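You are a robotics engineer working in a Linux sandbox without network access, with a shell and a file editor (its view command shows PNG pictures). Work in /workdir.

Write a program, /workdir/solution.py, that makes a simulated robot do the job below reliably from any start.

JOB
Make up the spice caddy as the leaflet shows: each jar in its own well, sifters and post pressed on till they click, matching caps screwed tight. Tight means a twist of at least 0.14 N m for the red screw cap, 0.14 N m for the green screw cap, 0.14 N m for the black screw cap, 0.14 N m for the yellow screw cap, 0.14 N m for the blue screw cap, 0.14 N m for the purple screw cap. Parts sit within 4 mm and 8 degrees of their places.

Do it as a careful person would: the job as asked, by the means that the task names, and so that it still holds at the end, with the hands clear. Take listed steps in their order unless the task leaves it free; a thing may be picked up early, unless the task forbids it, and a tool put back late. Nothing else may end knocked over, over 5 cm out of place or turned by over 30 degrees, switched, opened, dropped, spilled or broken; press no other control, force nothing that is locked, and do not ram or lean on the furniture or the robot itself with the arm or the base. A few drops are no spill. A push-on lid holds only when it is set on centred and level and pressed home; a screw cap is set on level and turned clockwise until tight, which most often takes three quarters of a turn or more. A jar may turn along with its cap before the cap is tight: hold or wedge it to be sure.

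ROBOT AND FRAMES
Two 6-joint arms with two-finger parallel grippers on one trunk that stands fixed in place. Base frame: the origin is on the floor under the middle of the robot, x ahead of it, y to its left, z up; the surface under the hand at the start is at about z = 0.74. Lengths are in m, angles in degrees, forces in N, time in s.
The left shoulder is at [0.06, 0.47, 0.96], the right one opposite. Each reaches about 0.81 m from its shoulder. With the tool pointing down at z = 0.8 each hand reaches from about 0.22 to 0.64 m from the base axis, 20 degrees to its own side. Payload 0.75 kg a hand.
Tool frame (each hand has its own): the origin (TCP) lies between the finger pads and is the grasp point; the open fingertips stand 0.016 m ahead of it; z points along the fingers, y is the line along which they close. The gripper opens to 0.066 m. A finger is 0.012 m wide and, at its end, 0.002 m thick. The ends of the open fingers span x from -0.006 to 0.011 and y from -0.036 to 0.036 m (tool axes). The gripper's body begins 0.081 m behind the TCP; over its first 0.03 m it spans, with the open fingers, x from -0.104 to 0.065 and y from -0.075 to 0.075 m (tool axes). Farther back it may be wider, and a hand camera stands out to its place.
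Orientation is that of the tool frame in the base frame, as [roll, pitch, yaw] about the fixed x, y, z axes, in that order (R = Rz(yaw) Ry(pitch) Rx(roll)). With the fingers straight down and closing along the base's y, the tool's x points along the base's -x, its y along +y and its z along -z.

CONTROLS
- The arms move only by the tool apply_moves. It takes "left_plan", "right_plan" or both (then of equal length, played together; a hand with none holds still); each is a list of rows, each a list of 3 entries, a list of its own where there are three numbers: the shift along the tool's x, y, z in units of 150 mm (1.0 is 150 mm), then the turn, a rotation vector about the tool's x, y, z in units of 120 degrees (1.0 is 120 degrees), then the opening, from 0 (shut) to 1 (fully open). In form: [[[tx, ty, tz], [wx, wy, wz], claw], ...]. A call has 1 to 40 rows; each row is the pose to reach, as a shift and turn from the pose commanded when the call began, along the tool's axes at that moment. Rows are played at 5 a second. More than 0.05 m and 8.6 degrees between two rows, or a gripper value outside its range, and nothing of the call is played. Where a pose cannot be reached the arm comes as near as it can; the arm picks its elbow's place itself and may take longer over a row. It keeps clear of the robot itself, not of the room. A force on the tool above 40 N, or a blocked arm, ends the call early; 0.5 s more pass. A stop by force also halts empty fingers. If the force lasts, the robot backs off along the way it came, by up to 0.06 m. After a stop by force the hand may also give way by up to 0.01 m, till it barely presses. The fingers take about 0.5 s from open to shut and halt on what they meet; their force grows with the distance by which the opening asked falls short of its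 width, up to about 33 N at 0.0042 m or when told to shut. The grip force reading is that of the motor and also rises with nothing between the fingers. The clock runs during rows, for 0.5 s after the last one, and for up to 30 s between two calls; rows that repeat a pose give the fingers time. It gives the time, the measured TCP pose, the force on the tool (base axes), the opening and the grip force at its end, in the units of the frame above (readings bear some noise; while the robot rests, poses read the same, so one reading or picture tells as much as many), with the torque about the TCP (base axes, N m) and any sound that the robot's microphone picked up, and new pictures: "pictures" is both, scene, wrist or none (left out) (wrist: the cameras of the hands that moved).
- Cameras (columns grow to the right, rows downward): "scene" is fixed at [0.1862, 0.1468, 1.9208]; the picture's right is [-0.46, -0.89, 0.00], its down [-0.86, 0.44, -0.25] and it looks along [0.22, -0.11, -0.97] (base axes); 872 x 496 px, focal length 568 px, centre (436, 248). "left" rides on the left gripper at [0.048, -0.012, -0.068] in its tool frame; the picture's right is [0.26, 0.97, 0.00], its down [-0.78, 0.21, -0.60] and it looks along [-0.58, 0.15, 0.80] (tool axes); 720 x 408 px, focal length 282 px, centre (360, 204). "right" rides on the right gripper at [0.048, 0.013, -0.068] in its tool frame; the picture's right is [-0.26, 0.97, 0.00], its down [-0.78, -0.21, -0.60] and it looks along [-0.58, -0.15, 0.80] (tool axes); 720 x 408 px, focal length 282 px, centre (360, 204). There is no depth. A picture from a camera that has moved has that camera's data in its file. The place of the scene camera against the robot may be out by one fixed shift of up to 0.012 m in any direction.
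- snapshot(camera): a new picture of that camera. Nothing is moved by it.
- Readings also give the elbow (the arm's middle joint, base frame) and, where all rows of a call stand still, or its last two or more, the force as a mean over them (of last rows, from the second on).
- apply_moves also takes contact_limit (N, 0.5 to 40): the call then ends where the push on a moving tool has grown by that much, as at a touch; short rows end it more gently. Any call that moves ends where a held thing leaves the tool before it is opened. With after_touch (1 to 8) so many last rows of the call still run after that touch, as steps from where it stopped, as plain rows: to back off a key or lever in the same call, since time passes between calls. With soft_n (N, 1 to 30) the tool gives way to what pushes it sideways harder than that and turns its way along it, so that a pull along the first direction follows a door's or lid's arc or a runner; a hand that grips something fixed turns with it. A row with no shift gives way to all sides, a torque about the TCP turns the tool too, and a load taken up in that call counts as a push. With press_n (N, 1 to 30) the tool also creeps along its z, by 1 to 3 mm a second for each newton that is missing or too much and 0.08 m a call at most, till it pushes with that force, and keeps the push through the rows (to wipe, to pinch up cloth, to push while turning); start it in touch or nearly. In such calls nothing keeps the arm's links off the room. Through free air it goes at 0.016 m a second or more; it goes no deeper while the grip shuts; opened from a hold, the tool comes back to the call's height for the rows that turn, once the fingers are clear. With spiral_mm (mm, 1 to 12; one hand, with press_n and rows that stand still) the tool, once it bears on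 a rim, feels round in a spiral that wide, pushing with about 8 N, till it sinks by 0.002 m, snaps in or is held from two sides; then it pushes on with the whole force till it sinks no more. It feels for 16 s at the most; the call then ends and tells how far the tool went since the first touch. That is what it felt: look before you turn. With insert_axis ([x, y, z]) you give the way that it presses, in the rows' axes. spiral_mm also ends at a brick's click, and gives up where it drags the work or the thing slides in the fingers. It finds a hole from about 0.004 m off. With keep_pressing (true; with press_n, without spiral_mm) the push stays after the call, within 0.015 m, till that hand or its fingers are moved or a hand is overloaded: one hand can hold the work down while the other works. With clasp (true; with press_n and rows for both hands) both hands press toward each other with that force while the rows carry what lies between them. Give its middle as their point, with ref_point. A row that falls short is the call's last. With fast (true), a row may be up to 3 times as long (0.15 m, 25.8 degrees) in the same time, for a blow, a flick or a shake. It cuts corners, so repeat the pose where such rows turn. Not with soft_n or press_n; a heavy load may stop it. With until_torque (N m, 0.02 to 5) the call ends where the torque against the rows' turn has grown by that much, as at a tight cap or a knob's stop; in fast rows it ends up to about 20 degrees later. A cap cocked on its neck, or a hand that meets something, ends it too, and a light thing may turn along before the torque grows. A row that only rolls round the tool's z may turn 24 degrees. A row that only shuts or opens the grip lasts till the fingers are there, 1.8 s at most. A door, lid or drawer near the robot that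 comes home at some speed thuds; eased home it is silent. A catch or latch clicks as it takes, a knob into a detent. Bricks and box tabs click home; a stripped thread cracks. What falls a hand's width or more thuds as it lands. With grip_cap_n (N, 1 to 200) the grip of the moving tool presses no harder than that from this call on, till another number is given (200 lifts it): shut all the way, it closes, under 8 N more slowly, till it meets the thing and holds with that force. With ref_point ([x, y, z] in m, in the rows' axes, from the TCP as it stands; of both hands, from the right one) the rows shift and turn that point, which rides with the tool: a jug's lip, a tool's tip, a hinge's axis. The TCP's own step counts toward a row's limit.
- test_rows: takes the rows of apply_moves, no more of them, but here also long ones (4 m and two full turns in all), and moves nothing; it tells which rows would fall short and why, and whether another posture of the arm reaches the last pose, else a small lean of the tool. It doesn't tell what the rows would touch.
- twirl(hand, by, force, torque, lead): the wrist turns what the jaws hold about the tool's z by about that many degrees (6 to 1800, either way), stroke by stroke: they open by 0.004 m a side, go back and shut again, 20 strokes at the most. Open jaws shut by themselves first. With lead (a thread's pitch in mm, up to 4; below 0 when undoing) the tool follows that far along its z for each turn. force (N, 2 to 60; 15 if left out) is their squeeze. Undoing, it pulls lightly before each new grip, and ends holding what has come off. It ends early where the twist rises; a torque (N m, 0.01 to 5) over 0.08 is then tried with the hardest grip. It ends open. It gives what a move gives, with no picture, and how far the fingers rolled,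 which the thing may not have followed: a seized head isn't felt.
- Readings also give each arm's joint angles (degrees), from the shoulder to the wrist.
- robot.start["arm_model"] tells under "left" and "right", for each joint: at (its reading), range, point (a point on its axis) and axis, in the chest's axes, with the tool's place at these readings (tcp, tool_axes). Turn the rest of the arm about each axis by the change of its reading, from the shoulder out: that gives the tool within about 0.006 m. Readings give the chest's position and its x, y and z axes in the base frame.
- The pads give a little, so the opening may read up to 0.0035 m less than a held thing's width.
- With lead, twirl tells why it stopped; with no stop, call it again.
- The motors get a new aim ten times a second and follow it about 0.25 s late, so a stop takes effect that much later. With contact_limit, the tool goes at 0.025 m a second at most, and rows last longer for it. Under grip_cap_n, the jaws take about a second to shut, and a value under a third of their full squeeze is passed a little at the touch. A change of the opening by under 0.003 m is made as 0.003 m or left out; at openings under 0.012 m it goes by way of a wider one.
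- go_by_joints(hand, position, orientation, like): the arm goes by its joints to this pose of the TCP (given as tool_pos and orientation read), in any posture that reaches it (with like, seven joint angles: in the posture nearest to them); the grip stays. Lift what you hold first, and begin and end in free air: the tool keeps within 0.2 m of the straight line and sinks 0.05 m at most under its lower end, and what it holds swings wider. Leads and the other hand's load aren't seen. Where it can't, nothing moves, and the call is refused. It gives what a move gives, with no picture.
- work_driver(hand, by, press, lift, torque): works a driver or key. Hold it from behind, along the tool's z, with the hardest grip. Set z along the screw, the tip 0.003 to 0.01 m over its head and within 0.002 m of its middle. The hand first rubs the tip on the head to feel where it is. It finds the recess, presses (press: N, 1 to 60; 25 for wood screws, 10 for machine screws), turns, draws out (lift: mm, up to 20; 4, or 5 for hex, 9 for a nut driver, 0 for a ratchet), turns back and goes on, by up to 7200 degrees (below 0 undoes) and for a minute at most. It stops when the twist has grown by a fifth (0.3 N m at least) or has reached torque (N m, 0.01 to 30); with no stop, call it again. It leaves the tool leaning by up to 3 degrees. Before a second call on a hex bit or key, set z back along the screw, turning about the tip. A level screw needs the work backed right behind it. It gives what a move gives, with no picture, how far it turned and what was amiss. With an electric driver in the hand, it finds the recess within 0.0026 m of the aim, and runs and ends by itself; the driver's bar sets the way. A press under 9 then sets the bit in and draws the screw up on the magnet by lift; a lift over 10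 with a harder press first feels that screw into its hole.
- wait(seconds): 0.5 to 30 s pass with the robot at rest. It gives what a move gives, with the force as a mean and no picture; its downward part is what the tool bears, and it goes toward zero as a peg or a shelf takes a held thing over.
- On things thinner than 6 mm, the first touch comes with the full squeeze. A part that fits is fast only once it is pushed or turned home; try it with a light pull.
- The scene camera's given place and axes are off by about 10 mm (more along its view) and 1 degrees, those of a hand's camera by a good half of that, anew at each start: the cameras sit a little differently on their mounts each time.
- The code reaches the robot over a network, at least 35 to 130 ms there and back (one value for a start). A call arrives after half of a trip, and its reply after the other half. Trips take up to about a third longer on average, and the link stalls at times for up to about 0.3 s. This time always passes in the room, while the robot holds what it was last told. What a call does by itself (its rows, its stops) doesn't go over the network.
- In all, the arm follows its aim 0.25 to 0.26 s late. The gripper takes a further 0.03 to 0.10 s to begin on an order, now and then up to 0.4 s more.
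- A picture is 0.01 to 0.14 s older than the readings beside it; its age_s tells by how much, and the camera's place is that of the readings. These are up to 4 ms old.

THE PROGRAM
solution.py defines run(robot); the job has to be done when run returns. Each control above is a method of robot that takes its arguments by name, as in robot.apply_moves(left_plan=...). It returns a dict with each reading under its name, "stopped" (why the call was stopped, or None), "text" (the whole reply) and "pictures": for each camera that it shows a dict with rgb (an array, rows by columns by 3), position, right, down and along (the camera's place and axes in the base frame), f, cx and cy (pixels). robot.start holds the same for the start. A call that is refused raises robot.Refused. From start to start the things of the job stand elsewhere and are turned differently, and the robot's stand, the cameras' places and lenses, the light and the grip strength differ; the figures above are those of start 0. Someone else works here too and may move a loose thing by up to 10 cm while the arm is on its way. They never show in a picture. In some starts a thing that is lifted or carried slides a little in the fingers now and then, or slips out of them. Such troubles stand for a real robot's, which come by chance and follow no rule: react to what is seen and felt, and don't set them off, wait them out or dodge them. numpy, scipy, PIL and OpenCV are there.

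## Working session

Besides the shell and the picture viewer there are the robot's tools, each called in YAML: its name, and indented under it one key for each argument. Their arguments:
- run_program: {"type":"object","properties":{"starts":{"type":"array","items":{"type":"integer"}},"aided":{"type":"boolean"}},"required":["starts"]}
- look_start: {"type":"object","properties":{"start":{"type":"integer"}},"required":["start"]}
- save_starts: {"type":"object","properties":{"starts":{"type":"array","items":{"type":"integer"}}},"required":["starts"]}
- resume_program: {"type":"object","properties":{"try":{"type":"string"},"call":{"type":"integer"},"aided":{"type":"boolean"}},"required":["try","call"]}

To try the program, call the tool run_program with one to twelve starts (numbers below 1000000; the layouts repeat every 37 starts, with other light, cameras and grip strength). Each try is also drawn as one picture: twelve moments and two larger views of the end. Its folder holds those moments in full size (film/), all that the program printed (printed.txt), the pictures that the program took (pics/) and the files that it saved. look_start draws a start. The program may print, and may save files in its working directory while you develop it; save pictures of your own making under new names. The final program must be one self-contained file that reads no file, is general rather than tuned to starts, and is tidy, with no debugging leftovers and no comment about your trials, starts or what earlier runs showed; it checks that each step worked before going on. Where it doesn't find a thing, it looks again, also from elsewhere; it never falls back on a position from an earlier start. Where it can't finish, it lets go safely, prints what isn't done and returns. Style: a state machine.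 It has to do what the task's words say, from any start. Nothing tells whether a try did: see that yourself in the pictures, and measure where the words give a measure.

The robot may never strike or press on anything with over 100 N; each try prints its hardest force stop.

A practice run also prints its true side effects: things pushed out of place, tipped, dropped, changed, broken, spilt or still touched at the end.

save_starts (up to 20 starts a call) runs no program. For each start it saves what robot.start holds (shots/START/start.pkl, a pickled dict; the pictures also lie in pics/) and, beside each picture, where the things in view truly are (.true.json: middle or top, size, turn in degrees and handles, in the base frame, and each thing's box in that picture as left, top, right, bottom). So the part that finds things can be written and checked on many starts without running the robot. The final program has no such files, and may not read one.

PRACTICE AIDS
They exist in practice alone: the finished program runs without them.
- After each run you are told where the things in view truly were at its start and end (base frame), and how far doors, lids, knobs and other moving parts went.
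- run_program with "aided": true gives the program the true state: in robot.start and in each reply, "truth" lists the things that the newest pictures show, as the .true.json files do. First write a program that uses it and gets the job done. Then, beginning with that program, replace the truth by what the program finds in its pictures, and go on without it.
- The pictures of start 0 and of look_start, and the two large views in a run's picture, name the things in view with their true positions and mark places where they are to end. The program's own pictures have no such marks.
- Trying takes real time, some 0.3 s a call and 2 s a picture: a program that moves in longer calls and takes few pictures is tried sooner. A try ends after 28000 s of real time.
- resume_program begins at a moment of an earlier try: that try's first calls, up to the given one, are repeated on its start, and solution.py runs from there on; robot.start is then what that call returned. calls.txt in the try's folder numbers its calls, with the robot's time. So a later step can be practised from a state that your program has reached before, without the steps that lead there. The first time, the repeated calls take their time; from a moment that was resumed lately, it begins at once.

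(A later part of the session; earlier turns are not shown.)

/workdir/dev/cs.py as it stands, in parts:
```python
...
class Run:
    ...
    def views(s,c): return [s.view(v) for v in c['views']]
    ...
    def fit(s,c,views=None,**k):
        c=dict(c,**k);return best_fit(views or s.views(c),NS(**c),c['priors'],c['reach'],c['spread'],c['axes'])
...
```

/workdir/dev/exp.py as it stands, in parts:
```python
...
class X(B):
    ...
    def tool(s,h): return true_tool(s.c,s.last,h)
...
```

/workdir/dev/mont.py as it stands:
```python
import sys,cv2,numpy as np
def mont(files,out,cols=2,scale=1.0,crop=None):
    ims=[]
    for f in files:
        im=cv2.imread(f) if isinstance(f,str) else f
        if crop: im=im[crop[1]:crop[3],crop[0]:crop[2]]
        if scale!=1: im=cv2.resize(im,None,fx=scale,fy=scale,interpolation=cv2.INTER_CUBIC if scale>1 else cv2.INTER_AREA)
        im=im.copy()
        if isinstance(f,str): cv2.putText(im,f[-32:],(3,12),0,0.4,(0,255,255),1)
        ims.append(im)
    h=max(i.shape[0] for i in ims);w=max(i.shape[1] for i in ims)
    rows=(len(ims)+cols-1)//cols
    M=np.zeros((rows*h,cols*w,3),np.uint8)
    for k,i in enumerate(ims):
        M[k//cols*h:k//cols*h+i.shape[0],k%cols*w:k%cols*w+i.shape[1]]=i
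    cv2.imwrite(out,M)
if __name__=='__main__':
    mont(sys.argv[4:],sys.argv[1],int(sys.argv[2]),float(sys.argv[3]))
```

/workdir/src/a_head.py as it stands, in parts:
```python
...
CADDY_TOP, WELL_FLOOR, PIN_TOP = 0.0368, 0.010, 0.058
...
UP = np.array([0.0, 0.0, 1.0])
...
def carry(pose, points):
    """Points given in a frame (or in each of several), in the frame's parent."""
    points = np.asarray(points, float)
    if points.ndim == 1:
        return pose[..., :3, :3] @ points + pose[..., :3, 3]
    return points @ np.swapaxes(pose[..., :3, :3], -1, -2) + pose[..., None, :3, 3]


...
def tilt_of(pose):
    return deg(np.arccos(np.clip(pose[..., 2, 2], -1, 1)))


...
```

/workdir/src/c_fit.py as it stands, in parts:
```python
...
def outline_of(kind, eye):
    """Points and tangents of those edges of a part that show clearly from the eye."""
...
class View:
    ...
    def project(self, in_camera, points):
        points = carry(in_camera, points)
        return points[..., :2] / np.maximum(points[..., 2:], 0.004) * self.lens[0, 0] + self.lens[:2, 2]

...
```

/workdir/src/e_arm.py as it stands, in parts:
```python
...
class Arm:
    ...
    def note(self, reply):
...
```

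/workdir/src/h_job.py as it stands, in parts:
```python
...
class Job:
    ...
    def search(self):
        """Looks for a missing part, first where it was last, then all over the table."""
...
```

```bash
cd /workdir && cat dev/r3.py; echo ------; cat dev/cs.py; echo ------; cat dev/tail.py; echo -----; cat dev/lg.py; echo ----; cat dev/sm.py; ls runs | tail -20; df -h . | tail -1
```

```text
exec(open('/workdir/dev/cs.py').read())
ims=[]
def ov(v,pose,text):
    im=v.rgb[...,::-1];im=np.uint8(255*(im/255.)**.7);im=cv2.resize(im[40:300,270:490],None,fx=1.4,fy=1.4);C=inv(v.camera)@pose
    for p in (v.project(C,outline_of('post',inv(C)[:3,3])[0])-(269.5,39.5))*1.4-.5: cv2.circle(im,(round(p[0]),round(p[1])),1,(0,255,0),-1)
    cv2.putText(im,text,(3,14),0,.45,(0,255,255));return im
for s in range(107,115):
    R=Run(f'019_start{s}');H=None;k=0
    for i,c in enumerate(R.cases):
        if c['kind']!='post' or c['axes'] is None or len(c['priors'])>1: continue
        v=R.views(c)[-1];h=inv(v.tool)@c['priors'][0]
        if H is None and h[2,2]>-.95: continue
        f=R.fit(c,[v],priors=[v.tool@(h if H is None else H)]);h=inv(v.tool)@f.pose
        o=Fit([v],'post','',v.tool@(h if H is None else H),(2,)).outline
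        if H is None: H=h
        print(s,i,'knob',(carry(h,UP*.13)*1e3).round(1),'foot',(h[:3,3]*1e3).round(1),'o %.2f old %.2f n%d'%(f.outline,o,f.edges_due));k+=1
        if k<3 and s in(107,113): ims.append(ov(v,f.pose,f'{s} {i}'))
mont(ims,'v/q.png',4)
------
"""offline access to the fit cases of runs"""
import pickle,sys,time,glob,re,json
from types import SimpleNamespace as NS
sys.path.insert(0,'/workdir/dev')
from mont import mont
D=lambda *a:0
for f in sorted(glob.glob('/workdir/src/*.py')): exec(compile(open(f).read(),f,'exec'))
np.set_printoptions(suppress=True,linewidth=200)
ST=pickle.load(open('/workdir/shots/0/start.pkl','rb'));COL=dict(zip(SPICES,'purple blue yellow black green red'.split()))
def mkarm(side,errors,given):
    a=Arm.__new__(Arm);a.side,a.shoulder,a.errors,a.given_mount,a.blur,a.held,a.claw,a.shunned=side,SHOULDERS[side],errors,given,.8,None,1,[];return a
class Run:
    def __init__(s,d):
        s.d=d;x=pickle.load(open(f'/workdir/runs/{d}/dump.pkl','rb'));s.x=x;s.cases,s.replies,s.rooms=x['cases'],x['replies'],x['rooms'];s.off={}
        s.files=sorted(glob.glob(f'/workdir/runs/{d}/pics/*t.json'),key=lambda f:int(f.split('/')[-1].split('_')[0]));s.num=np.array([int(f.split('/')[-1].split('_')[0]) for f in s.files])
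        s.keys=np.array([j['position']+j['along']+j['right'] for f in s.files for j in [json.load(open(f))]])
    def match(s,n,side,read,given):
        C=forward(side,read)@given;e=abs(s.keys-np.r_[C[:3,3],C[:3,2],C[:3,0]])@np.repeat([1,.1,.1],3)+1e-6*abs(s.num-n);return e.argmin(),e.min()
    def pic(s,*a): return cv2.imread(s.files[s.match(*a)[0]][:-4]+'png')[...,::-1]
    def view(s,v):
        n,side,read,width,err,given,K,free=v;a=mkarm(side,err,given);a.read,a.width=read,width
        o=View(a,dict(rgb=s.pic(n,side,read,given),f=K[0,0],cx=K[0,2]+.5,cy=K[1,2]+.5));o.n=n
        if free is not None: o.free=cv2.imdecode(free,0)
        return o
    def views(s,c): return [s.view(v) for v in c['views']]
    def span(s,a,b):
        ref={v[1]:v for c in s.cases for v in c['views']};out=[];T={}
        for side in ref:
            arm=mkarm(side,0,0);arm.sounds='';rd=[]
            for r in s.replies: arm.note(r);rd.append((arm.read,arm.width))
            C=forward(side,np.array([x[0] for x in rd]))@ref[side][5];T[side]=rd,np.c_[C[:,:3,3],C[:,:3,2],C[:,:3,0]]
        for k,f in enumerate(s.files):
            side='left' if 'left' in f else 'right';rd,K=T[side];e=abs(K-s.keys[k])@np.repeat([1,.1,.1],3);e[s.num[k]:]=9;n=e.argmin()+1
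            if s.num[k] and a<=n<=b: out.append(s.view((n,side,*rd[n-1],*ref[side][4:7],None)))
        return out
    def room(s,n):
        d=[x for x in s.rooms if x['n']<=n][-1];arms=[mkarm(h,a['errors'],a['given_mount']) for h,a in zip(('right','left'),d['arms'])];r=Room(arms[1])
        for a in arms: a.sounds='';a.note(s.replies[n-1])
        for p,v in zip((r.caddy,r.leaflet,*r.loose),d['parts']): vars(p).update(v)
        (r.front,r.wall),r.pads=d['edges'],[Part('pad',pose=p) for p in d['pads']];return r,arms
    def truth(s,c,pose):
        kind,name=c['kind'],c['name'];key={'caddy':'spice caddy','jar':f'square {name.lower()} jar','sifter':'sifter','post':'post'}.get(kind) or COL[name]+' screw cap'
        p=carry(pose,UP*.029) if kind=='caddy' else centre_of(kind,pose);ts=[t for t in s.replies[c['views'][-1][0]-1].get('truth',[]) if key in t['name']]
        t=min(ts,key=lambda t:norm(t['centre']-p),default=None)
        return (p-t['centre'],t) if t and norm(p-t['centre'])<.012 else (None,None)
    def fit(s,c,views=None,**k):
        c=dict(c,**k);return best_fit(views or s.views(c),NS(**c),c['priors'],c['reach'],c['spread'],c['axes'])
def crop(v,pose,kind,size=300,half=None,text='',ev=None):
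    C=inv(v.camera)@pose;c=v.project(C,[UP*HEIGHTS[kind]/2])[0];r=min(260,(half or max(HEIGHTS[kind]*.62,.03))*282/carry(C,UP*HEIGHTS[kind]/2)[2]);k=size/2/r
    A=np.array([[k,0,size/2-k*c[0]],[0,k,size/2-k*c[1]]]);im=cv2.warpAffine(v.rgb[...,::-1],A,(size,size),flags=cv2.INTER_CUBIC)
    im=np.uint8(np.clip(im*(230/max(60,np.percentile(im,99))),0,255))
    if kind!='caddy':
        for p in v.project(C,outline_of(kind,inv(C)[:3,3])[0])@A[:,:2].T+A[:,2]: cv2.circle(im,(round(p[0]),round(p[1])),1,(0,255,0),-1)
    cv2.putText(im,text,(3,14),0,.45,(0,255,255));return im
------


# ======== development harness (not part of the final program)
import pickle as _pk, time as _tm, traceback as _tb, resource as _rs
np.set_printoptions(suppress=True, linewidth=220)
_S = dict(n=0, t=0, truth={}, log=None, cases=[], replies=[], room=None)
_COL = dict(zip(SPICES, 'purple blue yellow black green red'.split()))


def _true(kind, name, pose):
    key = {'caddy': 'spice caddy', 'jar': f'square {name.lower()} jar', 'sifter': 'sifter', 'post': 'post'}.get(kind) or _COL[name] + ' screw cap'
    c = carry(pose, UP * .029) if kind == 'caddy' else centre_of(kind, pose)
    ts = [t for t in _S['truth'] if key in t['name']]
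    if not ts: return ''
    t = min(ts, key=lambda t: norm(t['centre'] - c))
    return ' err%s tt%d' % (((c - t['centre']) * 1e3).round().astype(int), t['tilt'])


def _fmt(a):
    if isinstance(a, Fit):
        return 'p%.1f/%.1f o%.2f/%d w%d %s t%.1f' % (a.prints, a.prints_due, a.outline, a.edges_due, a.witnesses, centre_of(a.kind, a.pose).round(4), tilt_of(a.pose)) + _true(a.kind, a.name, a.pose) + ' #%d' % getattr(a, 'case', -1)
    if isinstance(a, Room):
        return '\n' + '\n'.join(f'      {p} {p.centre.round(3)} t{tilt_of(p.pose):.0f}' + _true(p.kind, p.name, p.pose) for p in a.things() if p.kind != 'leaflet')
    return str(a)


def D(*a):
    if a[0] == 'TROUBLE': _S['tr'] = _S.get('tr', 0) + 1
    print(_S['n'], '%.0f' % _S['t'], *map(_fmt, a), file=_S['log'], flush=True)


_vinit = View.__init__
def _vi(s, arm, picture):
    _vinit(s, arm, picture); s.n = _S['n']
View.__init__ = _vi
_bf = best_fit
def best_fit(views, part, priors, reach, spread, axes=None):
    f = _bf(views, part, priors, reach, spread, axes); f.case = len(_S['cases'])
    _S['cases'].append(dict(kind=part.kind, name=part.name, priors=np.array(priors), reach=reach, spread=spread, axes=axes, pose=f.pose,
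                            views=[(v.n, v.arm.side, v.read, v.width, v.arm.errors, v.arm.given_mount, v.lens, cv2.imencode('.png', v.free)[1]) for v in views]))
    return f
_jinit = Job.__init__
def _ji(s, robot):
    _jinit(s, robot); _S['job'] = s
Job.__init__ = _ji


class _Rb:
    def __init__(s, r): s.r, s.start, s.Refused = r, r.start, r.Refused
    def apply_moves(s, **k):
        if _tm.time() - _T0 > LIMIT or _S['n'] > STOP or _S.get('tr', 0) > 20: raise TimeoutError('dev limit')
        r = s.r.apply_moves(**k); _S['n'] += 1; _S['t'] = r['time']
        if r.get('truth'): _S['truth'] = r['truth']
        _S['replies'].append({a: b for a, b in r.items() if a not in ('pictures', 'text')})
        if r.get('heard') or r['stopped']: D('   !!', r.get('heard'), r['stopped'])
        return r


def _dump():
    j = _S['job']; r = j.room
    _pk.dump(dict(cases=_S['cases'], replies=_S['replies'], rooms=_S.setdefault('rooms', [])), open('dump.pkl', 'wb'))


_choose = Job.choose
def choose(s):
    r = s.room
    _S.setdefault('rooms', []).append(dict(n=_S['n'], mapped=s.mapped, parts=[dict(vars(p)) for p in (r.caddy, r.leaflet, *r.loose)], edges=(r.front, r.wall), pads=[p.pose for p in r.pads], at_work=[a.side for a in s.scout.at_work],
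                                           arms=[{k: v for k, v in vars(a).items() if k in ('errors', 'given_mount', 'aim', 'bias', 'read', 'claw')} for a in s.arms]))
    _dump()
    return _choose(s)
Job.choose = choose
_run = run
RESUME = None
_T0, LIMIT, STOP = _tm.time(), 5400, 3000


def _restore(s):
    d = [x for x in _pk.load(open(f'/workdir/runs/{RESUME[0]}/dump.pkl', 'rb'))['rooms'] if x['n'] == RESUME[1]][0]; r = s.room
    for p, v in zip((r.caddy, r.leaflet, *r.loose), d['parts']): vars(p).update(v)
    for a, v in zip(s.arms, d['arms']): vars(a).update(v)
    (r.front, r.wall), r.pads, s.mapped = d['edges'], [Part('pad', pose=p) for p in d['pads']], d['mapped']
    s.scout.at_work = {a for a in s.arms if a.side in d['at_work']}; _S['n'] = RESUME[1]


def run(robot):
    _S['log'] = open('log.txt', 'w'); t0 = _tm.time(); rb = _Rb(robot)
    if RESUME:
        rb.start = dict(rb.start, pictures=_pk.load(open('/workdir/shots/0/start.pkl', 'rb'))['pictures'])
        def _jr(s, robot): _ji(s, robot); _restore(s)
        Job.__init__ = _jr
    try: _run(rb)
    except Exception:
        D(_tb.format_exc()); print(_tb.format_exc()[-100:])
    finally:
        D('END real %.0f cpu %.0f rss %.0f' % (_tm.time() - t0, _tm.process_time(), _rs.getrusage(0).ru_maxrss / 1e3)); _dump()
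-----
"""python3 dev/lg.py RUNDIR a b [r] : log lines of calls a..b; r = raw replies"""
import sys,re,pickle
d,a,b=sys.argv[1],int(sys.argv[2]),int(sys.argv[3])
if 'r' in sys.argv[4:]:
    R=pickle.load(open(f'/workdir/runs/{d}/dump.pkl','rb'))['replies'];h='right' if 'R' in sys.argv else 'left';key=[x for x in sys.argv[4:] if len(x)>1]
    for n in range(a,b+1):
        r=R[n-1];print(n,r[h+'_joint angles'][:2]+r[h+'_joint angles'][3:],r[h+'_tool_pos'],[round(x) for x in r[h+'_contact_force']],r[h+'_ft_torque'][2],r[h+'_width'],*[(t['centre'],t['yaw'],t['tilt']) for k in key for t in r.get('truth',[]) if k in t['name']])
else:
    for l in open(f'/workdir/runs/{d}/log.txt'):
        if l[0].isdigit() and a<=int(l.split()[0])<=b and ('STATE' not in l or 's' in sys.argv): print(re.sub(r' +',' ',re.sub(r'^(\d+) \d+',r'\1',l.rstrip()))[:160])
----
"""python3 dev/sm.py RUNPREFIX : troubles of a batch"""
import glob,sys,re
for d in sorted(glob.glob(f'/workdir/runs/{sys.argv[1]}*')):
    print('==',d.split('/')[-1]);last=None
    for l in open(d+'/log.txt'):
        if re.search('TROUBLE|END|Error',l) or ('!!' in l and not re.search('torque grew|snap|stopped in',l)):
            n,_,t=l.rstrip().split(' ',2) if l[0].isdigit() else ('','',l.rstrip())
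            t=t.replace('TROUBLE ','').split('; the comm')[0][:130]
            if t!=last: print(' ',n,t)
            else: print('   ',n,'"')
            last=t
017_start39
017_start45
017_start48
017_start54
017_start6
018_start100
018_start101
018_start102
018_start103
018_start104
018_start105
018_start106
019_start107
019_start108
019_start109
019_start110
019_start111
019_start112
019_start113
019_start114
/dev/vda        252G  6.4G   75G   8% /
```

```bash
cd /workdir && cat src/d_find.py
```

```text
# ---------------------------------------------------------------- finding parts

def word_poses(view, kind, name, homography):
    """Poses of a part that put its print where a word is seen, given that the word runs level."""
    layout = next(layout for word, layout in prints_of(kind, name) if word == name)[:3]
    pitch, reach = norm(layout[:, 0]), 0.6 * stencil(name)[1][0]
    rays = view.rays(mapped(homography, [(-reach, 0), (reach, 0)]))
    if rays[:, 2].max() > -0.1:
        return []
    first, last = rays / -rays[:, 2:]
    middle = view.camera[:3, 3] + (first + last) * reach * pitch / norm(last - first)
    across, slopes = unit(last - first), rad(np.arange(-45, 136, 3))[:, None]
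    downs = np.cos(slopes) * np.cross(across, UP) - np.sin(slopes) * UP
    pixels = view.project(inv(view.camera), np.r_[[middle], middle + downs * pitch])
    miss = norm(pixels[1:] - pixels[0] - homography[:2, 1], axis=1) / norm(homography[:2, 1])
    likely = (miss < 0.35) & (miss <= np.roll(miss, 1)) & (miss < np.roll(miss, -1))
    if kind != "jar":
        likely &= slopes[:, 0] < rad(50)
    a, b = unit(layout[:, :2].T)
    on_part = inv(frame(np.c_[a, b, np.cross(a, b)], layout[:, 2]))
    return [frame(np.c_[across, down, np.cross(across, down)], middle) @ on_part for down in downs[likely]]


def explained(view, pixel, parts):
    """Whether a print of one of the parts lies at this pixel."""
    spots = [(p.pose @ layout)[:3, 2] for p in parts for _, layout in prints_of(p.kind, p.name)]
    return bool(spots) and norm(view.project(inv(view.camera), spots) - pixel, axis=1).min() < 7


def level_map(view, middle, pitch, half):
    """The map from a level grid round a point to the picture, and which cells are seen well."""
    layout = print_at(middle, (1, 0, 0), (0, 1, 0), pitch)
    homography = view.lens @ inv(view.camera)[:3] @ layout
    x, y, z = middle - view.camera[:3, 3]
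    x, y = x + pitch * np.arange(-half[0], half[0] + 1), y + pitch * np.arange(-half[1], half[1] + 1)[:, None]
    ahead = x * view.camera[0, 2] + y * view.camera[1, 2] + z * view.camera[2, 2] > 0
    return homography, ahead & (x * x + y * y < 3 * z * z) & (cut_out(view.free * 255, homography, half) > 250)


def peaks_in(scores, least, apart):
    """Rows and columns of the local maxima above least, the best first."""
    tops = np.argwhere((scores > least) & (scores >= cv2.dilate(scores, np.ones((apart, apart)))))
    return tops[np.argsort(-scores[tuple(tops.T)])]


def guesses_in(view, kind, name):
    """(score, pixel, pose) for each place in a view where the part's print seems to be."""
    if kind != "sifter":
        if view.words is None:
            view.words = read_words(view.grey)
        return [(score, homography[:2, 2], pose) for score, word, homography in view.words
                if word == name or kind == "caddy" for pose in word_poses(view, kind, word, homography)]
    if view.dots is None:
        middle = np.r_[carry(view.camera, UP * 0.15)[:2], TABLE + SIFTER_TOP + PAD / 2]
        homography, seen = level_map(view, middle, 0.001, (230, 230))
        flat = dark_spots(cut_out(view.grey, homography, (242, 242)))
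        sheet = dark_spots(np.pad(stencil(DOTS)[0], 10, "edge"))
        scores = np.array([cv2.matchTemplate(flat, cut_out(sheet, slide(24, 24) @ turn(2, -yaw), (12, 12)),
                                             cv2.TM_CCOEFF_NORMED) * seen for yaw in DOT_SPINS])
        view.dots = [(scores[:, row, column].max(), mapped(homography, (column - 230, row - 230)),
                      frame(turn(2, DOT_SPINS[scores[:, row, column].argmax()]),
                            middle + np.r_[column - 230, row - 230, 0] / 1000 - UP * SIFTER_TOP))
                     for row, column in peaks_in(scores.max(0), 0.6, 25)[:8]]
    return view.dots


def credible(fit):
    """Whether the fit is that of a real part which rests on something."""
    return (fit.witnesses >= 2 and fit.outline > 0.56 and (fit.prints > 0.7 or fit.kind == "post")
            and -0.005 < floor_of(fit.kind, fit.pose) < 0.135)


def find_caddy(view):
    """The fit of the caddy to one view, or None."""
    for _, _, pose in guesses_in(view, "caddy", ""):
        fit = Fit([view], "caddy", "", pose, (25, 10, 3))
        if fit.prints > 2.4:
            return fit
    return None


def find_by_print(views, kind, name, others):
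    """The best supported fit of a jar, cap or sifter that is none of the other parts."""
    guesses = sorted(((score, view, pixel, pose) for view in views
                      for score, pixel, pose in guesses_in(view, kind, name)), key=lambda g: -g[0])
    fits, tried = [], 0
    for _, view, pixel, pose in guesses:
        if not -0.03 < floor_of(kind, pose) < 0.14 or explained(view, pixel, others + fits):
            continue
        fit = Fit([view], kind, name, pose, (4, 3))
        if fit.prints > 0.4:
            tried += 1
            fit = Fit(views, kind, name, fit.pose, (14, 6, 3, 2))
            apart = [norm(centre_of(kind, fit.pose) - centre_of(p.kind, p.pose)) for p in others]
            if credible(fit) and min(apart, default=1) > 0.02:
                fits.append(fit)
        if tried > 12 or (fits and kind == "sifter"):
            break
    return max(fits, key=lambda f: f.support, default=None)


MAP_MIDDLE, MAP_PITCH, MAP_HALF = np.array([0.52, 0.1]), 0.004, (100, 180)


def table_map(views, height, parts, edges=None):
    """Log colours of a level plane: the median of the views, without the parts and cut to the table."""
    layers = []
    for view in views:
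        homography, seen = level_map(view, np.r_[MAP_MIDDLE, TABLE + height], MAP_PITCH, MAP_HALF)
        covered = np.zeros_like(view.free)
        for part in parts:
            pixels = view.project(inv(view.camera) @ part.pose, hull_of(part.kind))
            cv2.fillConvexPoly(covered, cv2.convexHull(np.int32(pixels)), 255)
        layer = np.minimum(cut_out(cv2.blur(view.rgb, (3, 3)), homography, MAP_HALF), 254)
        layer[~seen | (cut_out(covered, homography, MAP_HALF) > 0)] = 255
        layers.append(layer)
    layers = np.sort(layers, 0)
    count = (layers < 255).sum(0, keepdims=True)
    colours = np.take_along_axis(layers, np.maximum(count - 1, 0) // 2, 0)[0]
    blank = count[0, :, :, 0] == 0
    if edges:
        y, x = (np.indices(blank.shape).T * MAP_PITCH + (MAP_MIDDLE - np.multiply(MAP_HALF, MAP_PITCH))[::-1]).T
        blank |= (x < edges[0]) | (y > edges[1] + 0.01) | (y < edges[1] - TABLE_WIDTH + 0.02)
    colours[blank] = np.median(colours[~blank], 0)
    return np.log(np.float32(colours) + 3)


def best_places(image, yaws, score_of, count, apart):
    """The (score, pose on the table) at which score_of peaks on the table map, turned by each yaw."""
    half, maps = (max(MAP_HALF),) * 2, []
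    for yaw in yaws:
        to_map = slide(*MAP_HALF) @ turn(2, yaw)
        turned = cv2.warpAffine(image, (to_map @ slide(-half[0], -half[1]))[:2], (2 * half[0] + 1,) * 2,
                                flags=cv2.INTER_LINEAR | cv2.WARP_INVERSE_MAP, borderMode=cv2.BORDER_REPLICATE)
        maps.append(cut_out(score_of(turned), slide(*half) @ turn(2, -yaw), MAP_HALF))
    best, which = np.max(maps, 0), np.argmax(maps, 0)
    return [(best[row, column],
             frame(turn(2, yaws[which[row, column]]),
                   np.r_[MAP_MIDDLE + (np.array([column, row]) - MAP_HALF) * MAP_PITCH, TABLE]))
            for row, column in peaks_in(best, 0, apart)[:count]]


def patch(image, x, y, size_x, size_y):
    """At each cell, the mean over a rectangle whose middle lies (x, y) m away."""
    x, y, size_x, size_y = np.int32(np.round(np.array([x, y, size_x, size_y]) / MAP_PITCH))
    return np.roll(cv2.blur(image, (size_x | 1, size_y | 1)), (-y, -x), (0, 1))


def find_table_edges(views, parts):
    """The x of the table's front edge and the y of the wall at its left."""
    colours = table_map(views, 0, parts)
    wood = colours[..., 0] - colours[..., 2]
    edges = []
    for axis, sign, low, high, steps in ((0, 1, 0.13, 0.38, np.median(np.diff(wood[70:290], axis=1), 0)),
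                                         (1, -1, 0.56, 0.81, np.median(np.diff(wood[:, 50:150], axis=0), 1))):
        places = MAP_MIDDLE[axis] + (np.arange(len(steps)) + 0.5 - MAP_HALF[axis]) * MAP_PITCH
        steps = np.maximum(sign * steps, 1e-6) * ((places > low) & (places < high))
        top = np.convolve(steps, (1, 1, 1), "same").argmax()
        edges.append(np.average(places[top - 1:top + 2], weights=steps[top - 1:top + 2]))
    return edges


def find_pads(colours):
    """The poses of the mat and the board, which the parts may lie on."""
    def framed(image):
        sides = [patch(image, *(out * (PAD_HALF + 0.005)), *size) - patch(image, *(out * (PAD_HALF - 0.005)), *size)
                 for out in np.r_[np.eye(2), -np.eye(2)] for size in [(1 - abs(out)) * PAD_HALF * 1.8]]
        return sum(np.sqrt(norm(side, axis=2)) for side in sides) / 4
    hues = colours - 0.6 * colours.mean(2, keepdims=True)
    return [pose for score, pose in best_places(hues, rad(np.arange(-21, 22, 1.5)), framed, 2, 111) if score > 0.3]


def find_leaflet(colours):
    """The pose of the middle of the leaflet's lower edge."""
    def pale_behind(image):
        return patch(image, 0.005, 0, 0, 2 * LEAFLET_HALF[1]) - patch(image, -0.005, 0, 0, 2 * LEAFLET_HALF[1])
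    places = best_places(colours[..., 2] - 0.7 * colours[..., 0], rad(np.arange(-21, 22, 1.5)), pale_behind, 30, 21)
    return next((pose for _, pose in places if 0.6 < pose[0, 3] < 0.88 and -0.2 < pose[1, 3] < 0.25), None)


def fit_post(views, guesses):
    """The best fit of the post from some guesses, each taken either way round."""
    about = frame(turn(0, np.pi), UP * POST_TOP)
    for reaches in ((10, 8, 6, 4, 3), (6, 4, 3, 2)):
        best = max((Fit(views, "post", "", pose, reaches) for guess in guesses for pose in (guess, guess @ about)),
                   key=lambda fit: fit.support)
        guesses = [best.pose @ shift(z=along) for along in (-0.005, 0.005)]
    return best


def find_post(views, others, edges):
    """The best supported fit of the post, found as a lying dumbbell or a raised knob, redder than the table."""
    def dumbbell(image):
        inside = (patch(image, 0, 0, 0.09, 0.012) + patch(image, 0.058, 0, 0.026, 0.026)
                  + patch(image, -0.058, 0, 0.026, 0.026))
        around = sum(patch(image, 0, 0.022 * side, 0.09, 0.008) + patch(image, 0.088 * side, 0, 0.02, 0.026)
                     for side in (1, -1))
        return inside / 3 - around / 4

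    def knob(image):
        return patch(image, 0, 0, 0.022, 0.022) - patch(image, 0, 0, 0.08, 0.08)

    lying = [frame(turn(1, np.pi / 2), UP * 0.02) @ shift(z=along - POST_TOP / 2) for along in (-0.014, 0, 0.014)]
    for height, yaws, shape, guesses in ((0.022, range(0, 180, 5), dumbbell, lying), (0.133, [0], knob, [shift(z=PAD / 2)])):
        colours = table_map(views, height, others, edges)
        redness = colours[..., 0] - colours[..., 1]
        redness = np.clip((redness - np.median(redness) - 0.03) / 0.1, 0, 1)
        for _, place in best_places(redness, rad(yaws), shape, 3, 9):
            near = sorted(views, key=lambda v: norm(carry(v.camera, UP * 0.15) - place[:3, 3]))[:10]
            best = fit_post(near, place @ guesses)
            if credible(best):
                return best
    return None
```

```bash
cd /workdir && cat > dev/sl.py <<'EOF'
import glob,re,sys
import numpy as np
for d in sorted(glob.glob(f'/workdir/runs/{sys.argv[1]}*')):
    prev=None;st=''
    for l in open(d+'/log.txt'):
        if 'STATE' in l: st=l.split()[3]
        if 'STATE take' in l: k=0
        m=re.search(r'^(\d+) \d+  hold (.*?) p[\d.]+/.* o([\d.]+)/.*slid \[(.*?)\]',l)
        if m:
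            v=np.array(m[4].split(),float);k+=1
            if k>1 and (abs(v[:3]).max()>2.5 or abs(v[3:]).max()>2): print(d[-3:],m[1],st,m[2],k,m[3],v)
EOF
python3 dev/sl.py 019 | grep -v post | head -70
```

```text
107 906 put_down onion cap 2 0.78 [ 0.4 -2.6 -0.1  0.5  0.2  0. ]
107 1019 put_down salt cap 2 0.86 [-0.3  2.7 -0.2 -0.5 -0.1  0.1]
107 1049 insert salt cap 2 0.78 [ 0.3  2.7  0.  -0.7  0.2  0.1]
108 167 insert mustard jar 2 0.69 [-1.   1.5 -1.3 -0.6 -0.2  4.5]
108 210 insert mustard jar 2 0.57 [ -0.1 -23.8  -0.5  -0.9  -0.6  -4.1]
108 212 insert mustard jar 3 0.55 [ 0.7 33.6 -0.4  3.   0.9  4. ]
108 214 insert mustard jar 4 0.61 [ -0.  -25.1  -0.3  -5.4   0.9   1.7]
108 345 insert onion jar 2 0.71 [-0.3  4.   0.6  0.7 -0.   1.8]
108 347 insert onion jar 3 0.70 [-1.3 -3.4 -1.1 -0.2  0.6 -1.9]
108 397 insert onion jar 2 0.78 [-0.2 -1.7 -1.  -1.6  0.1  6.1]
108 440 put_down mustard jar 3 0.63 [-2.  -3.4 -1.4 -0.3  0.7  2.1]
108 479 insert mustard jar 2 0.74 [ 0.1 -0.8 -0.7  0.8  0.2  5. ]
108 959 insert thyme sifter 2 0.72 [-0.   1.2 -0.1  1.3 -0.3  4.3]
108 1173 insert salt cap 2 0.58 [ 0.7  1.4  8.4 -0.5  0.   0.3]
109 125 insert onion jar 2 0.86 [ 0.   1.4  0.6  0.  -0.1  3.9]
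109 190 insert mustard jar 2 0.69 [ 0.6  0.8 -1.3 -1.5  0.2  9.4]
109 421 insert pepper jar 2 0.71 [ 0.9 -2.5  0.5  1.1 -0.2  3.2]
109 489 put_down onion sifter 2 0.79 [-0.   0.9  0.   0.2  0.2  3. ]
109 1189 insert pepper cap 2 0.76 [ 0.2 -4.   0.6  2.1  0.2  4.3]
109 1381 insert paprika cap 2 0.78 [ 0.3  1.3  4.2 -0.2  0.2 -0.4]
110 341 put_down mustard jar 2 0.84 [ 0.2  1.1  0.  -0.1 -0.   3.6]
110 506 put_down mustard jar 2 0.86 [0.4 9.6 1.1 0.1 0.5 1. ]
110 587 insert onion jar 2 0.70 [ 0.2  3.6  0.5  0.3 -0.2  2.1]
110 710 insert paprika jar 2 0.86 [ 0.2  1.9  0.2 -0.1 -0.2  5.1]
110 1025 insert onion cap 2 0.71 [ 0.3  3.2  0.2 -0.8  0.2  0.5]
110 1231 insert paprika cap 2 0.79 [-0.  -2.8 -0.   0.8 -0.2 -0.5]
111 279 insert pepper jar 2 0.67 [ 0.2  3.6 -0.1 -1.5  0.3  1. ]
111 1145 put_down thyme cap 2 0.84 [-0.6  3.  -3.8 -0.7 -0.1  0.1]
112 97 put_down onion cap 2 0.66 [ 0.3 -2.9 -0.3 -0.  -0.2  0.6]
112 128 put_down pepper jar 2 0.73 [-0.7  3.7  0.1  0.8  0.4  1.3]
112 234 insert mustard jar 2 0.87 [-0.3  1.  -0.  -0.1 -0.2  2.1]
112 758 insert onion cap 2 0.82 [ 0.4  3.1 -0.2 -0.3  0.1 -0.2]
112 875 insert salt cap 2 0.71 [ 1.   1.2  2.9  0.3  0.1 -0.6]
113 126 put_down salt jar 2 0.80 [ 0.4 -2.8 -0.1  1.2 -0.1  3.2]
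113 293 insert salt jar 2 0.66 [ 0.   2.   0.4 -0.3 -0.   3.5]
113 347 insert mustard jar 2 0.75 [ 0.1  1.5 -0.3 -0.2 -0.   3.3]
113 397 insert pepper jar 2 0.78 [ 0.3  0.9  0.4 -0.2 -0.1  5.6]
113 462 put_down thyme jar 2 0.82 [ 0.4  3.8 -0.  -0.3 -0.2  2. ]
113 595 insert paprika jar 2 0.70 [-0.3 -1.9 -0.3  2.8  0.1  3.6]
113 897 insert thyme sifter 2 0.71 [-0.3 -0.7 -2.6  0.2 -0.  -0.4]
113 981 put_down onion cap 2 0.78 [-0.3  2.6  0.   0.1  0.1 -0.7]
113 1015 insert onion cap 2 0.87 [ 0.3 -2.3 -4.   0.8 -0.   0. ]
113 1413 insert thyme cap 2 0.84 [-1.1 -2.7 -4.4  0.6 -0.1  0. ]
113 1525 insert paprika cap 2 0.79 [ 0.   3.  15.9 -0.3 -0.6  0.4]
114 316 insert thyme jar 2 0.82 [-0.5  0.7  0.4 -1.  -0.3  3. ]
114 368 insert pepper jar 2 0.74 [ 0.5  0.1  0.6  0.  -0.1  2.1]
114 446 insert paprika jar 2 0.77 [ 0.1 -0.7  0.6 -0.5 -0.1  3.3]
114 690 put_down pepper sifter 2 0.74 [-0.2 -2.7 -0.4  0.5  0.1 -0.5]
114 1349 put_down paprika cap 2 0.86 [-1.4  3.  -2.7 -0.3 -0.  -0.6]
```

```bash
cd /workdir && python3 dev/r3.py
```

```text
107 210 knob [ 3.8 -0.5  3.3] foot [  2.4  -0.3 133.3] o 0.77 old 0.78 n94
107 214 knob [ 4.  -0.9  2.9] foot [ -0.7   1.3 132.8] o 0.69 old 0.58 n93
107 215 knob [ 4.3 -1.   2.7] foot [ -0.7   1.1 132.6] o 0.64 old 0.55 n93
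107 216 knob [ 3.9 -0.4  2.9] foot [  1.4  -0.3 132.9] o 0.54 old 0.56 n94
108 273 knob [ 2.1 -0.2  2.1] foot [  0.5  -1.4 132.1] o 0.81 old 0.82 n92
108 277 knob [ 2.2 -0.2  1.9] foot [ -1.7  -0.2 131.8] o 0.66 old 0.60 n89
109 211 knob [ 2.4 -0.5  3.4] foot [  1.6   2.  133.4] o 0.81 old 0.79 n89
109 214 knob [ 2.5 -0.6  3.6] foot [ -1.6   2.2 133.5] o 0.66 old 0.48 n87
109 216 knob [ 2.7 -0.5  3.2] foot [ -1.6   2.1 133.1] o 0.58 old 0.49 n87
109 218 knob [ 2.8 -0.9  3.1] foot [  0.    1.9 133.1] o 0.67 old 0.50 n87
109 220 knob [ 2.3 -0.7  3.4] foot [  0.8   2.6 133.4] o 0.54 old 0.51 n89
110 176 knob [ 2.8 -0.3 -0.4] foot [  2.5   0.4 129.6] o 0.69 old 0.70 n92
110 181 knob [ 5.6  0.6 -3.8] foot [  1.4   0.7 126.2] o 0.42 old 0.36 n85
110 183 knob [ 4.1 -1.1 -1.9] foot [  0.5   0.9 128. ] o 0.46 old 0.39 n87
110 185 knob [ 3.6 -0.1 -1.7] foot [  1.3   0.7 128.3] o 0.53 old 0.44 n91
111 187 knob [ 1.4 -0.3  2.2] foot [ -1.5   0.8 132.2] o 0.78 old 0.81 n90
111 191 knob [ 1.8 -0.4  1.9] foot [ -2.3   2.1 131.8] o 0.62 old 0.50 n88
111 193 knob [ 2.  -0.4  1.7] foot [ -2.1   1.9 131.6] o 0.55 old 0.47 n88
111 195 knob [1.3 0.2 2.6] foot [ -1.3   4.1 132.5] o 0.52 old 0.41 n92
112 163 knob [ 1.9 -0.5  3.6] foot [  0.1   3.  133.6] o 0.73 old 0.70 n89
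112 166 knob [ 2.3 -1.   3.3] foot [ -3.1   2.4 133.1] o 0.64 old 0.35 n86
112 167 knob [ 1.9 -0.4  3.9] foot [ -3.4   2.6 133.8] o 0.61 old 0.41 n85
112 168 knob [ 2.7 -1.5  3. ] foot [ -3.1   2.5 132.8] o 0.60 old 0.35 n86
112 170 knob [ 2.6 -1.2  2.8] foot [ -3.5   3.8 132.6] o 0.48 old 0.31 n87
112 172 knob [ 2.3 -0.5  3.3] foot [ -3.    2.8 133.2] o 0.58 old 0.39 n85
113 221 knob [ 0.1 -0.6 17.2] foot [ -0.6   0.1 147.2] o 0.74 old 0.73 n95
113 226 knob [-0.4 -0.2 18. ] foot [ -4.3   0.8 147.9] o 0.59 old 0.51 n94
113 228 knob [-0.6  0.  18.3] foot [ -4.4   0.8 148.2] o 0.55 old 0.52 n94
113 230 knob [-0.4 -0.6 17.5] foot [ -3.7   2.8 147.4] o 0.50 old 0.41 n93
114 190 knob [ 2.6 -0.4  0.9] foot [ -0.1  -0.5 130.9] o 0.82 old 0.85 n96
114 192 knob [ 2.7 -0.4  1.1] foot [ -3.3   1.6 130.9] o 0.67 old 0.57 n93
114 193 knob [ 2.6 -0.3  1.1] foot [ -3.1   1.2 131. ] o 0.68 old 0.60 n94
114 194 knob [ 2.5 -0.   1.1] foot [ -0.8   0.6 131. ] o 0.50 old 0.53 n96
114 196 knob [ 2.7 -0.1  0.9] foot [ -0.8  -0.  130.9] o 0.54 old 0.49 n96
```

```bash
cd /workdir && for s in 108 109 112 114; do echo == $s; n=$(grep "STATE insert post" runs/019_start$s/log.txt | head -1 | cut -d' ' -f1); python3 dev/lg.py 019_start$s $n 9999 s | cut -c1-150 | head -40; done
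```

```text
== 108
1723 hold post p0.0/0.0 o0.74/58 w1 [0.4074 0.4062 0.8504] t1.2 #273 slid [ 0.6 -0.9 -0. 1.4 -0.1 -2.1] 0.0304
1723 STATE insert post left
1727 update caddy p3.0/4.0 o0.00/0 w2 [0.4362 0.1654 0.7584] t0.3 err[3 3 0] tt0 #274 moved [0. 0.7 0.2]
1730 update caddy p3.0/4.0 o0.00/0 w2 [0.4362 0.1654 0.7584] t0.3 err[3 3 0] tt0 #275 moved [-0. -0. 0.]
1732 update caddy p3.0/6.0 o0.00/0 w2 [0.4362 0.1654 0.7584] t0.3 err[3 3 0] tt0 #276 moved [-0. -0. 0.]
1734 hold post p0.0/0.0 o0.67/53 w1 [0.437 0.1626 0.9648] t1.3 #278 slid [-0.7 -1. -0.2 0.2 -0.1 -1. ] 0.0304
1737 creep 13.6/1.6 6.0/1.3 2.9/0.7 [1. 0. 2.]
1744 creep 54.8/0.8 35.6/0.4 15.2/0.6 5.1/0.4 0.0/1.3 0.0/1.6 -0.7/0.4 [-4. 4. 0.]
1747 creep 4.2/1.8 2.4/2.1 0.4/0.8 [ 2. -1. 3.]
1752 creep 10.1/0.7 3.3/1.7 3.3/0.9 3.2/0.8 3.0/0.8 [-2. 3. 13.]
1752 STATE press_home post left
1753 !! snap None
1753 press 9 [-0.6 1.5 13.5] 0.9088 snap
1753 STATE release post left
1757 STATE check post left
1757 STATE choose post left
1757 STATE finish post left
1758 END real 3123 cpu 192 rss 327
== 109
1513 hold post p0.0/0.0 o0.70/58 w1 [0.4461 0.4055 0.8473] t0.3 #212 slid [-0.8 0.2 -0. 0. -0.1 0.2] 0.0304
1513 STATE insert post left
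1517 update caddy p5.0/5.0 o0.00/0 w2 [0.4202 0.1503 0.7581] t0.5 err[-6 7 0] tt0 #213 moved [0.2 0. 0.1]
1519 hold post p0.0/0.0 o0.64/58 w1 [0.4207 0.1502 0.9617] t0.9 #215 slid [ 0.2 -1.1 0. -0.8 0.7 0.1] 0.0303
1521 hold post p0.0/0.0 o0.58/58 w1 [0.4205 0.1498 0.9622] t0.2 #217 slid [ 0. 0.3 0. -0.7 0.2 0.7] 0.0303
1524 creep 10.3/0.9 5.3/0.7 3.1/1.0 [-1. 1. -1.]
1529 creep 54.6/1.0 35.2/0.9 14.8/0.4 5.2/0.2 1.2/0.2 [1. 0. 2.]
1532 creep 4.5/0.6 5.0/2.1 4.8/2.3 [ 3. -3. 14.]
1534 hold post p0.0/0.0 o0.62/55 w1 [0.42 0.1514 0.8767] t0.9 #219 slid [ 0. 0.4 -0. 0.5 -0.2 2.9] 0.0303
1535 creep 1.2/1.0 [ 5. -4. 2.]
1540 creep 4.6/0.4 2.0/0.7 2.0/0.5 2.0/1.6 1.9/1.7 [ 5. -5. 9.]
1542 creep 19.0/4.9 18.7/5.1 [-2. 2. 20.]
1544 hold post p0.0/0.0 o0.53/55 w1 [0.4165 0.1538 0.8732] t2.0 #220 slid [-1.4 -0.2 -0.6 1.4 -1.9 -3.3] 0.0303
1546 creep -0.5/2.8 -0.8/1.0 [-6. 5. -2.]
1548 creep 1.4/1.1 -1.6/1.8 [-1. 2. 0.]
1553 creep 6.5/0.4 4.1/0.3 3.3/0.6 1.3/0.8 0.9/2.2 [ 4. -3. 8.]
1553 STATE press_home post left
1554 !! snap None
1554 press 9 [-1.5 -0.2 16.7] 0.9096 snap
1554 STATE release post left
1558 STATE check post left
1558 STATE choose post left
1558 STATE finish post left
1559 END real 2812 cpu 140 rss 374
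== 112
1290 hold post p0.0/0.0 o0.71/58 w1 [0.4387 0.4454 0.8428] t1.4 #163 slid [-1.4 -0.6 -0.1 -0.3 0.1 4.5] 0.0302
1290 STATE insert post left
1294 update caddy p3.0/3.0 o0.00/0 w2 [0.392 0.1238 0.7582] t0.2 err[6 1 0] tt0 #164 moved [-0.2 0.1 -0.5]
1296 update caddy p4.5/4.5 o0.00/0 w3 [0.392 0.1239 0.7586] t0.6 err[6 1 0] tt0 #165 moved [0. 0.2 0.5]
1298 hold post p0.0/0.0 o0.72/57 w1 [0.3907 0.1238 0.9657] t1.7 #166 slid [ 0.2 -1.5 0.1 0.3 0.1 -0. ] 0.0301
1300 hold post p0.0/0.0 o0.72/60 w1 [0.3939 0.1234 0.9697] t1.1 #167 slid [ 0.6 1.2 -0.4 -2.4 1.1 -5.1] 0.0301
1302 hold post p0.0/0.0 o0.67/60 w1 [0.394 0.1231 0.9668] t0.4 #169 slid [ 0.1 0.3 0.1 -0.2 0.1 -1.6] 0.0301
1306 creep 10.9/1.6 5.4/1.5 5.0/2.2 4.1/1.3 [ 5. -5. 2.]
1312 creep 57.3/0.8 39.4/1.1 19.3/0.6 4.1/4.2 2.9/0.5 -0.5/0.3 [ 5. -5. 8.]
1314 creep 6.5/2.6 6.6/1.7 [-0. 1. 9.]
1316 hold post p0.0/0.0 o0.49/59 w1 [0.3899 0.1249 0.8782] t1.0 #171 slid [-0.4 0.2 0.1 -0.5 -0. -1.6] 0.0301
1318 creep 1.2/2.6 1.2/0.7 [ 5. -6. -0.]
1321 creep 8.3/2.5 8.5/2.6 8.5/1.5 [-3. 4. 11.]
1323 hold post p0.0/0.0 o0.64/58 w1 [0.3924 0.1238 0.8725] t0.6 #173 slid [ 0.4 -0.8 -0. 1.2 0.3 6.2] 0.0301
1326 creep 0.4/2.2 -3.0/1.1 -1.3/0.4 [-5. 6. -2.]
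1331 creep 2.1/2.0 2.0/2.1 1.5/0.0 1.3/0.7 -0.3/1.0 [-0. 2. 1.]
1334 creep 8.1/1.5 2.4/1.1 -0.7/0.8 [ 0. -1. 2.]
1334 STATE press_home post left
1335 press 9 [ 0.1 1.3 12. ] 0.9107
1336 !! snap None
1336 press 15 [ 3.9 -2.4 18.9] 0.9097 snap
1336 STATE release post left
1340 STATE check post left
1340 STATE choose post left
1340 STATE finish post left
1341 END real 2389 cpu 138 rss 222
== 114
1519 hold post p0.0/0.0 o0.75/62 w1 [0.3965 0.467 0.8486] t1.1 #190 slid [ 0.1 -1. -0.1 1.2 -0.2 -2.4] 0.0301
1519 STATE insert post left
1524 update caddy p4.9/5.0 o0.00/0 w2 [0.4492 0.1803 0.7589] t0.1 err[6 1 1] tt0 #191 moved [-0.6 0.9 1.2]
1526 hold post p0.0/0.0 o0.70/60 w1 [0.4517 0.18 0.9629] t1.8 #192 slid [-1. -1.6 -0.3 0.4 -0.1 -0.7] 0.0301
1528 hold post p0.0/0.0 o0.73/60 w1 [0.4503 0.1804 0.9641] t0.2 #193 slid [ 0.1 -0. -0. 0.2 -0. -0.6] 0.0301
1530 creep 8.5/0.7 1.5/1.2 [ 2. -2. 2.]
1544 creep 53.2/1.2 32.6/0.8 13.5/0.7 4.1/1.3 2.0/1.0 -0.3/1.5 -1.3/1.5 -1.3/1.5 -1.3/1.4 -1.3/1.4 -1.5/1.7 -1.5/1.8 -1.5/1.9 -1.3/0.7 [-1. 1. 1.]
1546 creep 5.6/1.6 5.6/2.9 [ 4. -5. 13.]
1548 hold post p0.0/0.0 o0.59/62 w1 [0.4485 0.182 0.8805] t1.7 #195 slid [ 0.7 1. 0.4 -0.2 0.9 -0.6] 0.0302
1550 creep 1.4/2.3 1.7/0.5 [ 5. -4. 0.]
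1554 creep 6.0/0.8 6.1/2.0 6.1/2.0 5.9/0.5 [-2. 3. 11.]
1556 hold post p0.0/0.0 o0.57/62 w1 [0.4507 0.1803 0.8721] t0.9 #197 slid [ 0.2 0.2 0.1 -2.1 0.7 7. ] 0.0302
1559 creep -1.3/2.0 -1.1/1.9 -1.3/1.0 [-0. 1. -0.]
1560 creep 0.5/0.6 [-4. 5. -1.]
1563 creep 9.8/0.3 3.6/1.0 -0.8/1.9 [ 3. -2. 1.]
1563 STATE press_home post left
1564 !! snap None
1564 press 9 [ 2.1 -0.9 5.9] 0.9072 snap
1564 STATE release post left
1568 STATE check post left
1568 STATE choose post left
1568 STATE finish post left
1569 END real 2851 cpu 153 rss 367
```

```bash
cd /workdir && cat > dev/r5.py <<'EOF'
exec(open('/workdir/dev/cs.py').read())
for s in range(107,115):
    R=Run(f'019_start{s}');H=None
    for i,c in enumerate(R.cases):
        if c['kind']!='post' or c['axes'] is None or len(c['priors'])>1: continue
        v=R.views(c)[-1];h=inv(v.tool)@c['priors'][0]
        if h[2,2]>-.95: continue
        f=R.fit(c,[v]);H=inv(v.tool)@f.pose;i0=i;H0=h;n0=v.n;arm=v.arm;break
    cad=[c['pose'] for c in R.cases[i0:i0+5] if c['kind']=='caddy'][-1];seat=carry(cad,UP*CADDY_TOP)
    print('==',s,'tilt at pickup %.1f'%tilt_of(f.pose),'foot in hand',(H[:3,3]*1e3).round(1),'nominal',(H0[:3,3]*1e3).round(1))
    arm.sounds='';out=[]
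    P=[]
    for n in range(n0,min(n0+75,len(R.replies))):
        arm.note(R.replies[n-1]);T=arm.pose;d=(T@H)[:3,3]-seat;P.append((n,T[:3,:3].T@(d*(1,1,0))*1e3,d[2]*1e3,arm.width,arm.force[2]))
    for a,b,c in zip(P,P[1:],P[2:]):
        if b[2]<26 and b[3]<.033 and (b[2]<c[2]-3 or c[3]>.033): print('  ',a[0],a[1][:2].round(1),'z %.1f'%a[2],'|',b[0],b[1][:2].round(1),'z %.1f'%b[2],b[4])
EOF
python3 dev/r5.py
```

```text
== 107 tilt at pickup 0.9 foot in hand [  2.4  -0.3 133.3] nominal [  1.  -0. 134.]
   1562 [ -80.8 -194.1] z 5.3 | 1563 [ -80.5 -195.1] z 5.9 0.1
   1582 [ 0.9 -1.1] z 22.2 | 1583 [ 1.4 -1.1] z 22.1 13.6
   1600 [ 4.3 -3. ] z 19.5 | 1601 [ 5.1 -3.8] z 19.0 0.1
== 108 tilt at pickup 1.0 foot in hand [  0.5  -1.4 132.1] nominal [  1.   0. 134.]
   1726 [  55.7 -144.2] z 3.3 | 1727 [  55.9 -144.5] z 2.5 0.6
   1729 [-154.  -150.9] z -8.2 | 1730 [-154.5 -150.9] z -8.9 2.2
   1731 [-24.1 180.9] z 23.7 | 1732 [-22.6 180.8] z 23.6 -1.9
   1753 [ 3.  -0.6] z -0.0 | 1754 [ 3.2 -0.9] z 0.1 -0.1
== 109 tilt at pickup 0.8 foot in hand [  1.6   2.  133.4] nominal [  1.   0. 134.]
   1531 [1.6 0.2] z 22.8 | 1532 [1.4 0.2] z 22.7 13.9
   1554 [ 0.1 -2.2] z -0.2 | 1555 [ 0.3 -1.9] z 0.1 4.5
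== 110 tilt at pickup 0.5 foot in hand [  2.5   0.4 129.6] nominal [  1.   0. 134.]
   1308 [-103.1 -134.5] z 1.5 | 1309 [-102.9 -134.5] z 0.3 -0.2
   1315 [ -19.  -183.3] z 15.9 | 1316 [ -18.9 -183.2] z 15.4 1.9
   1346 [ 0.2 -4.9] z 22.0 | 1347 [-0.2 -4.7] z 23.8 -1.8
   1356 [-0.6 -3.3] z 14.5 | 1357 [-0.2 -3.4] z 12.1 1.0
== 111 tilt at pickup 0.9 foot in hand [ -1.5   0.8 132.2] nominal [  1.   0. 134.]
   1402 [-146.2    5.7] z -3.6 | 1403 [-146.2    6.1] z -3.6 -1.5
   1423 [-1.7 -1.7] z 22.3 | 1424 [-2.5 -1.6] z 22.4 18.4
   1437 [ 3.  -4.6] z 22.0 | 1438 [ 3.7 -5.3] z 21.9 2.0
   1458 [3.2 0.8] z 16.0 | 1459 [0.9 1. ] z 15.4 -1.3
== 112 tilt at pickup 1.7 foot in hand [  0.1   3.  133.6] nominal [  1.  -0. 134.]
   1293 [ -43.5 -155.6] z -1.5 | 1294 [ -43. -156.] z -2.3 2.0
   1313 [0.6 0.1] z 21.0 | 1314 [1.6 0. ] z 21.0 9.1
   1320 [0.6 0.1] z 21.3 | 1321 [1.9 0.3] z 21.3 11.2
   1336 [2.3 2.4] z -0.9 | 1337 [1.7 2.2] z -0.9 -0.3
== 113 tilt at pickup 0.5 foot in hand [ -0.6   0.1 147.2] nominal [  1.  -0. 134.]
   1598 [ 67.  177.7] z -0.2 | 1599 [ 67.2 177.8] z -2.0 2.8
   1600 [ -81.  -151.8] z 7.2 | 1601 [ -80.7 -152.5] z 6.5 2.3
   1619 [ 2.1 -1.1] z 23.3 | 1620 [ 2.5 -1.8] z 23.2 12.0
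   1634 [7.7 6.6] z -7.4 | 1635 [8.8 9.9] z -9.9 -0.9
   1643 [4.  7.6] z -15.9 | 1644 [-1.  8.] z -17.0 2.3
   1644 [-1.  8.] z -17.0 | 1645 [0.9 8.9] z 19.8 -2.7
== 114 tilt at pickup 1.3 foot in hand [ -0.1  -0.5 130.9] nominal [  1.  -0. 134.]
   1520 [-132.5    1.9] z 16.4 | 1521 [-133.1    1.5] z 16.5 -2.6
   1545 [ 1.7 -1.3] z 21.4 | 1546 [ 0.4 -1. ] z 21.4 13.4
   1553 [-0.9 -0.4] z 21.2 | 1554 [ 0.7 -0.7] z 21.0 11.0
   1564 [ 3.2 -0.6] z -0.9 | 1565 [ 3.  -0.7] z -0.9 -5.2
```

```bash
cd /workdir && cat > dev/r6.py <<'EOF'
exec(open('/workdir/dev/cs.py').read())
ims=[]
def ov(v,pose,text):
    C=inv(v.camera)@pose;c=v.project(C,[UP*.01])[0];k=3.4;size=300
    A=np.array([[k,0,size/2-k*c[0]],[0,k,size/2-k*c[1]]]);im=cv2.warpAffine(v.rgb[...,::-1],A,(size,size),flags=cv2.INTER_CUBIC)
    im=np.uint8(np.clip(im*(230/max(60,np.percentile(im,97))),0,255))
    for p in v.project(C,outline_of('post',inv(C)[:3,3])[0])@A[:,:2].T+A[:,2]: cv2.circle(im,(round(p[0]),round(p[1])),1,(0,255,0),-1)
    cv2.putText(im,text,(3,14),0,.45,(0,255,255));return im
for s,ks in ((109,(211,214,216,218)),(114,(190,192,193,194)),(112,(163,166,167,170))):
    R=Run(f'019_start{s}');H=None
    for i in ks:
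        c=R.cases[i];v=R.views(c)[-1];h=inv(v.tool)@c['priors'][0]
        f=R.fit(c,[v],priors=[v.tool@(h if H is None else H)])
        if H is None: H=inv(v.tool)@f.pose
        ims.append(ov(v,f.pose,f'{s} {i}'))
mont(ims,'v/q.png',4)
EOF
python3 dev/r6.py
```

```text
(no output)
```

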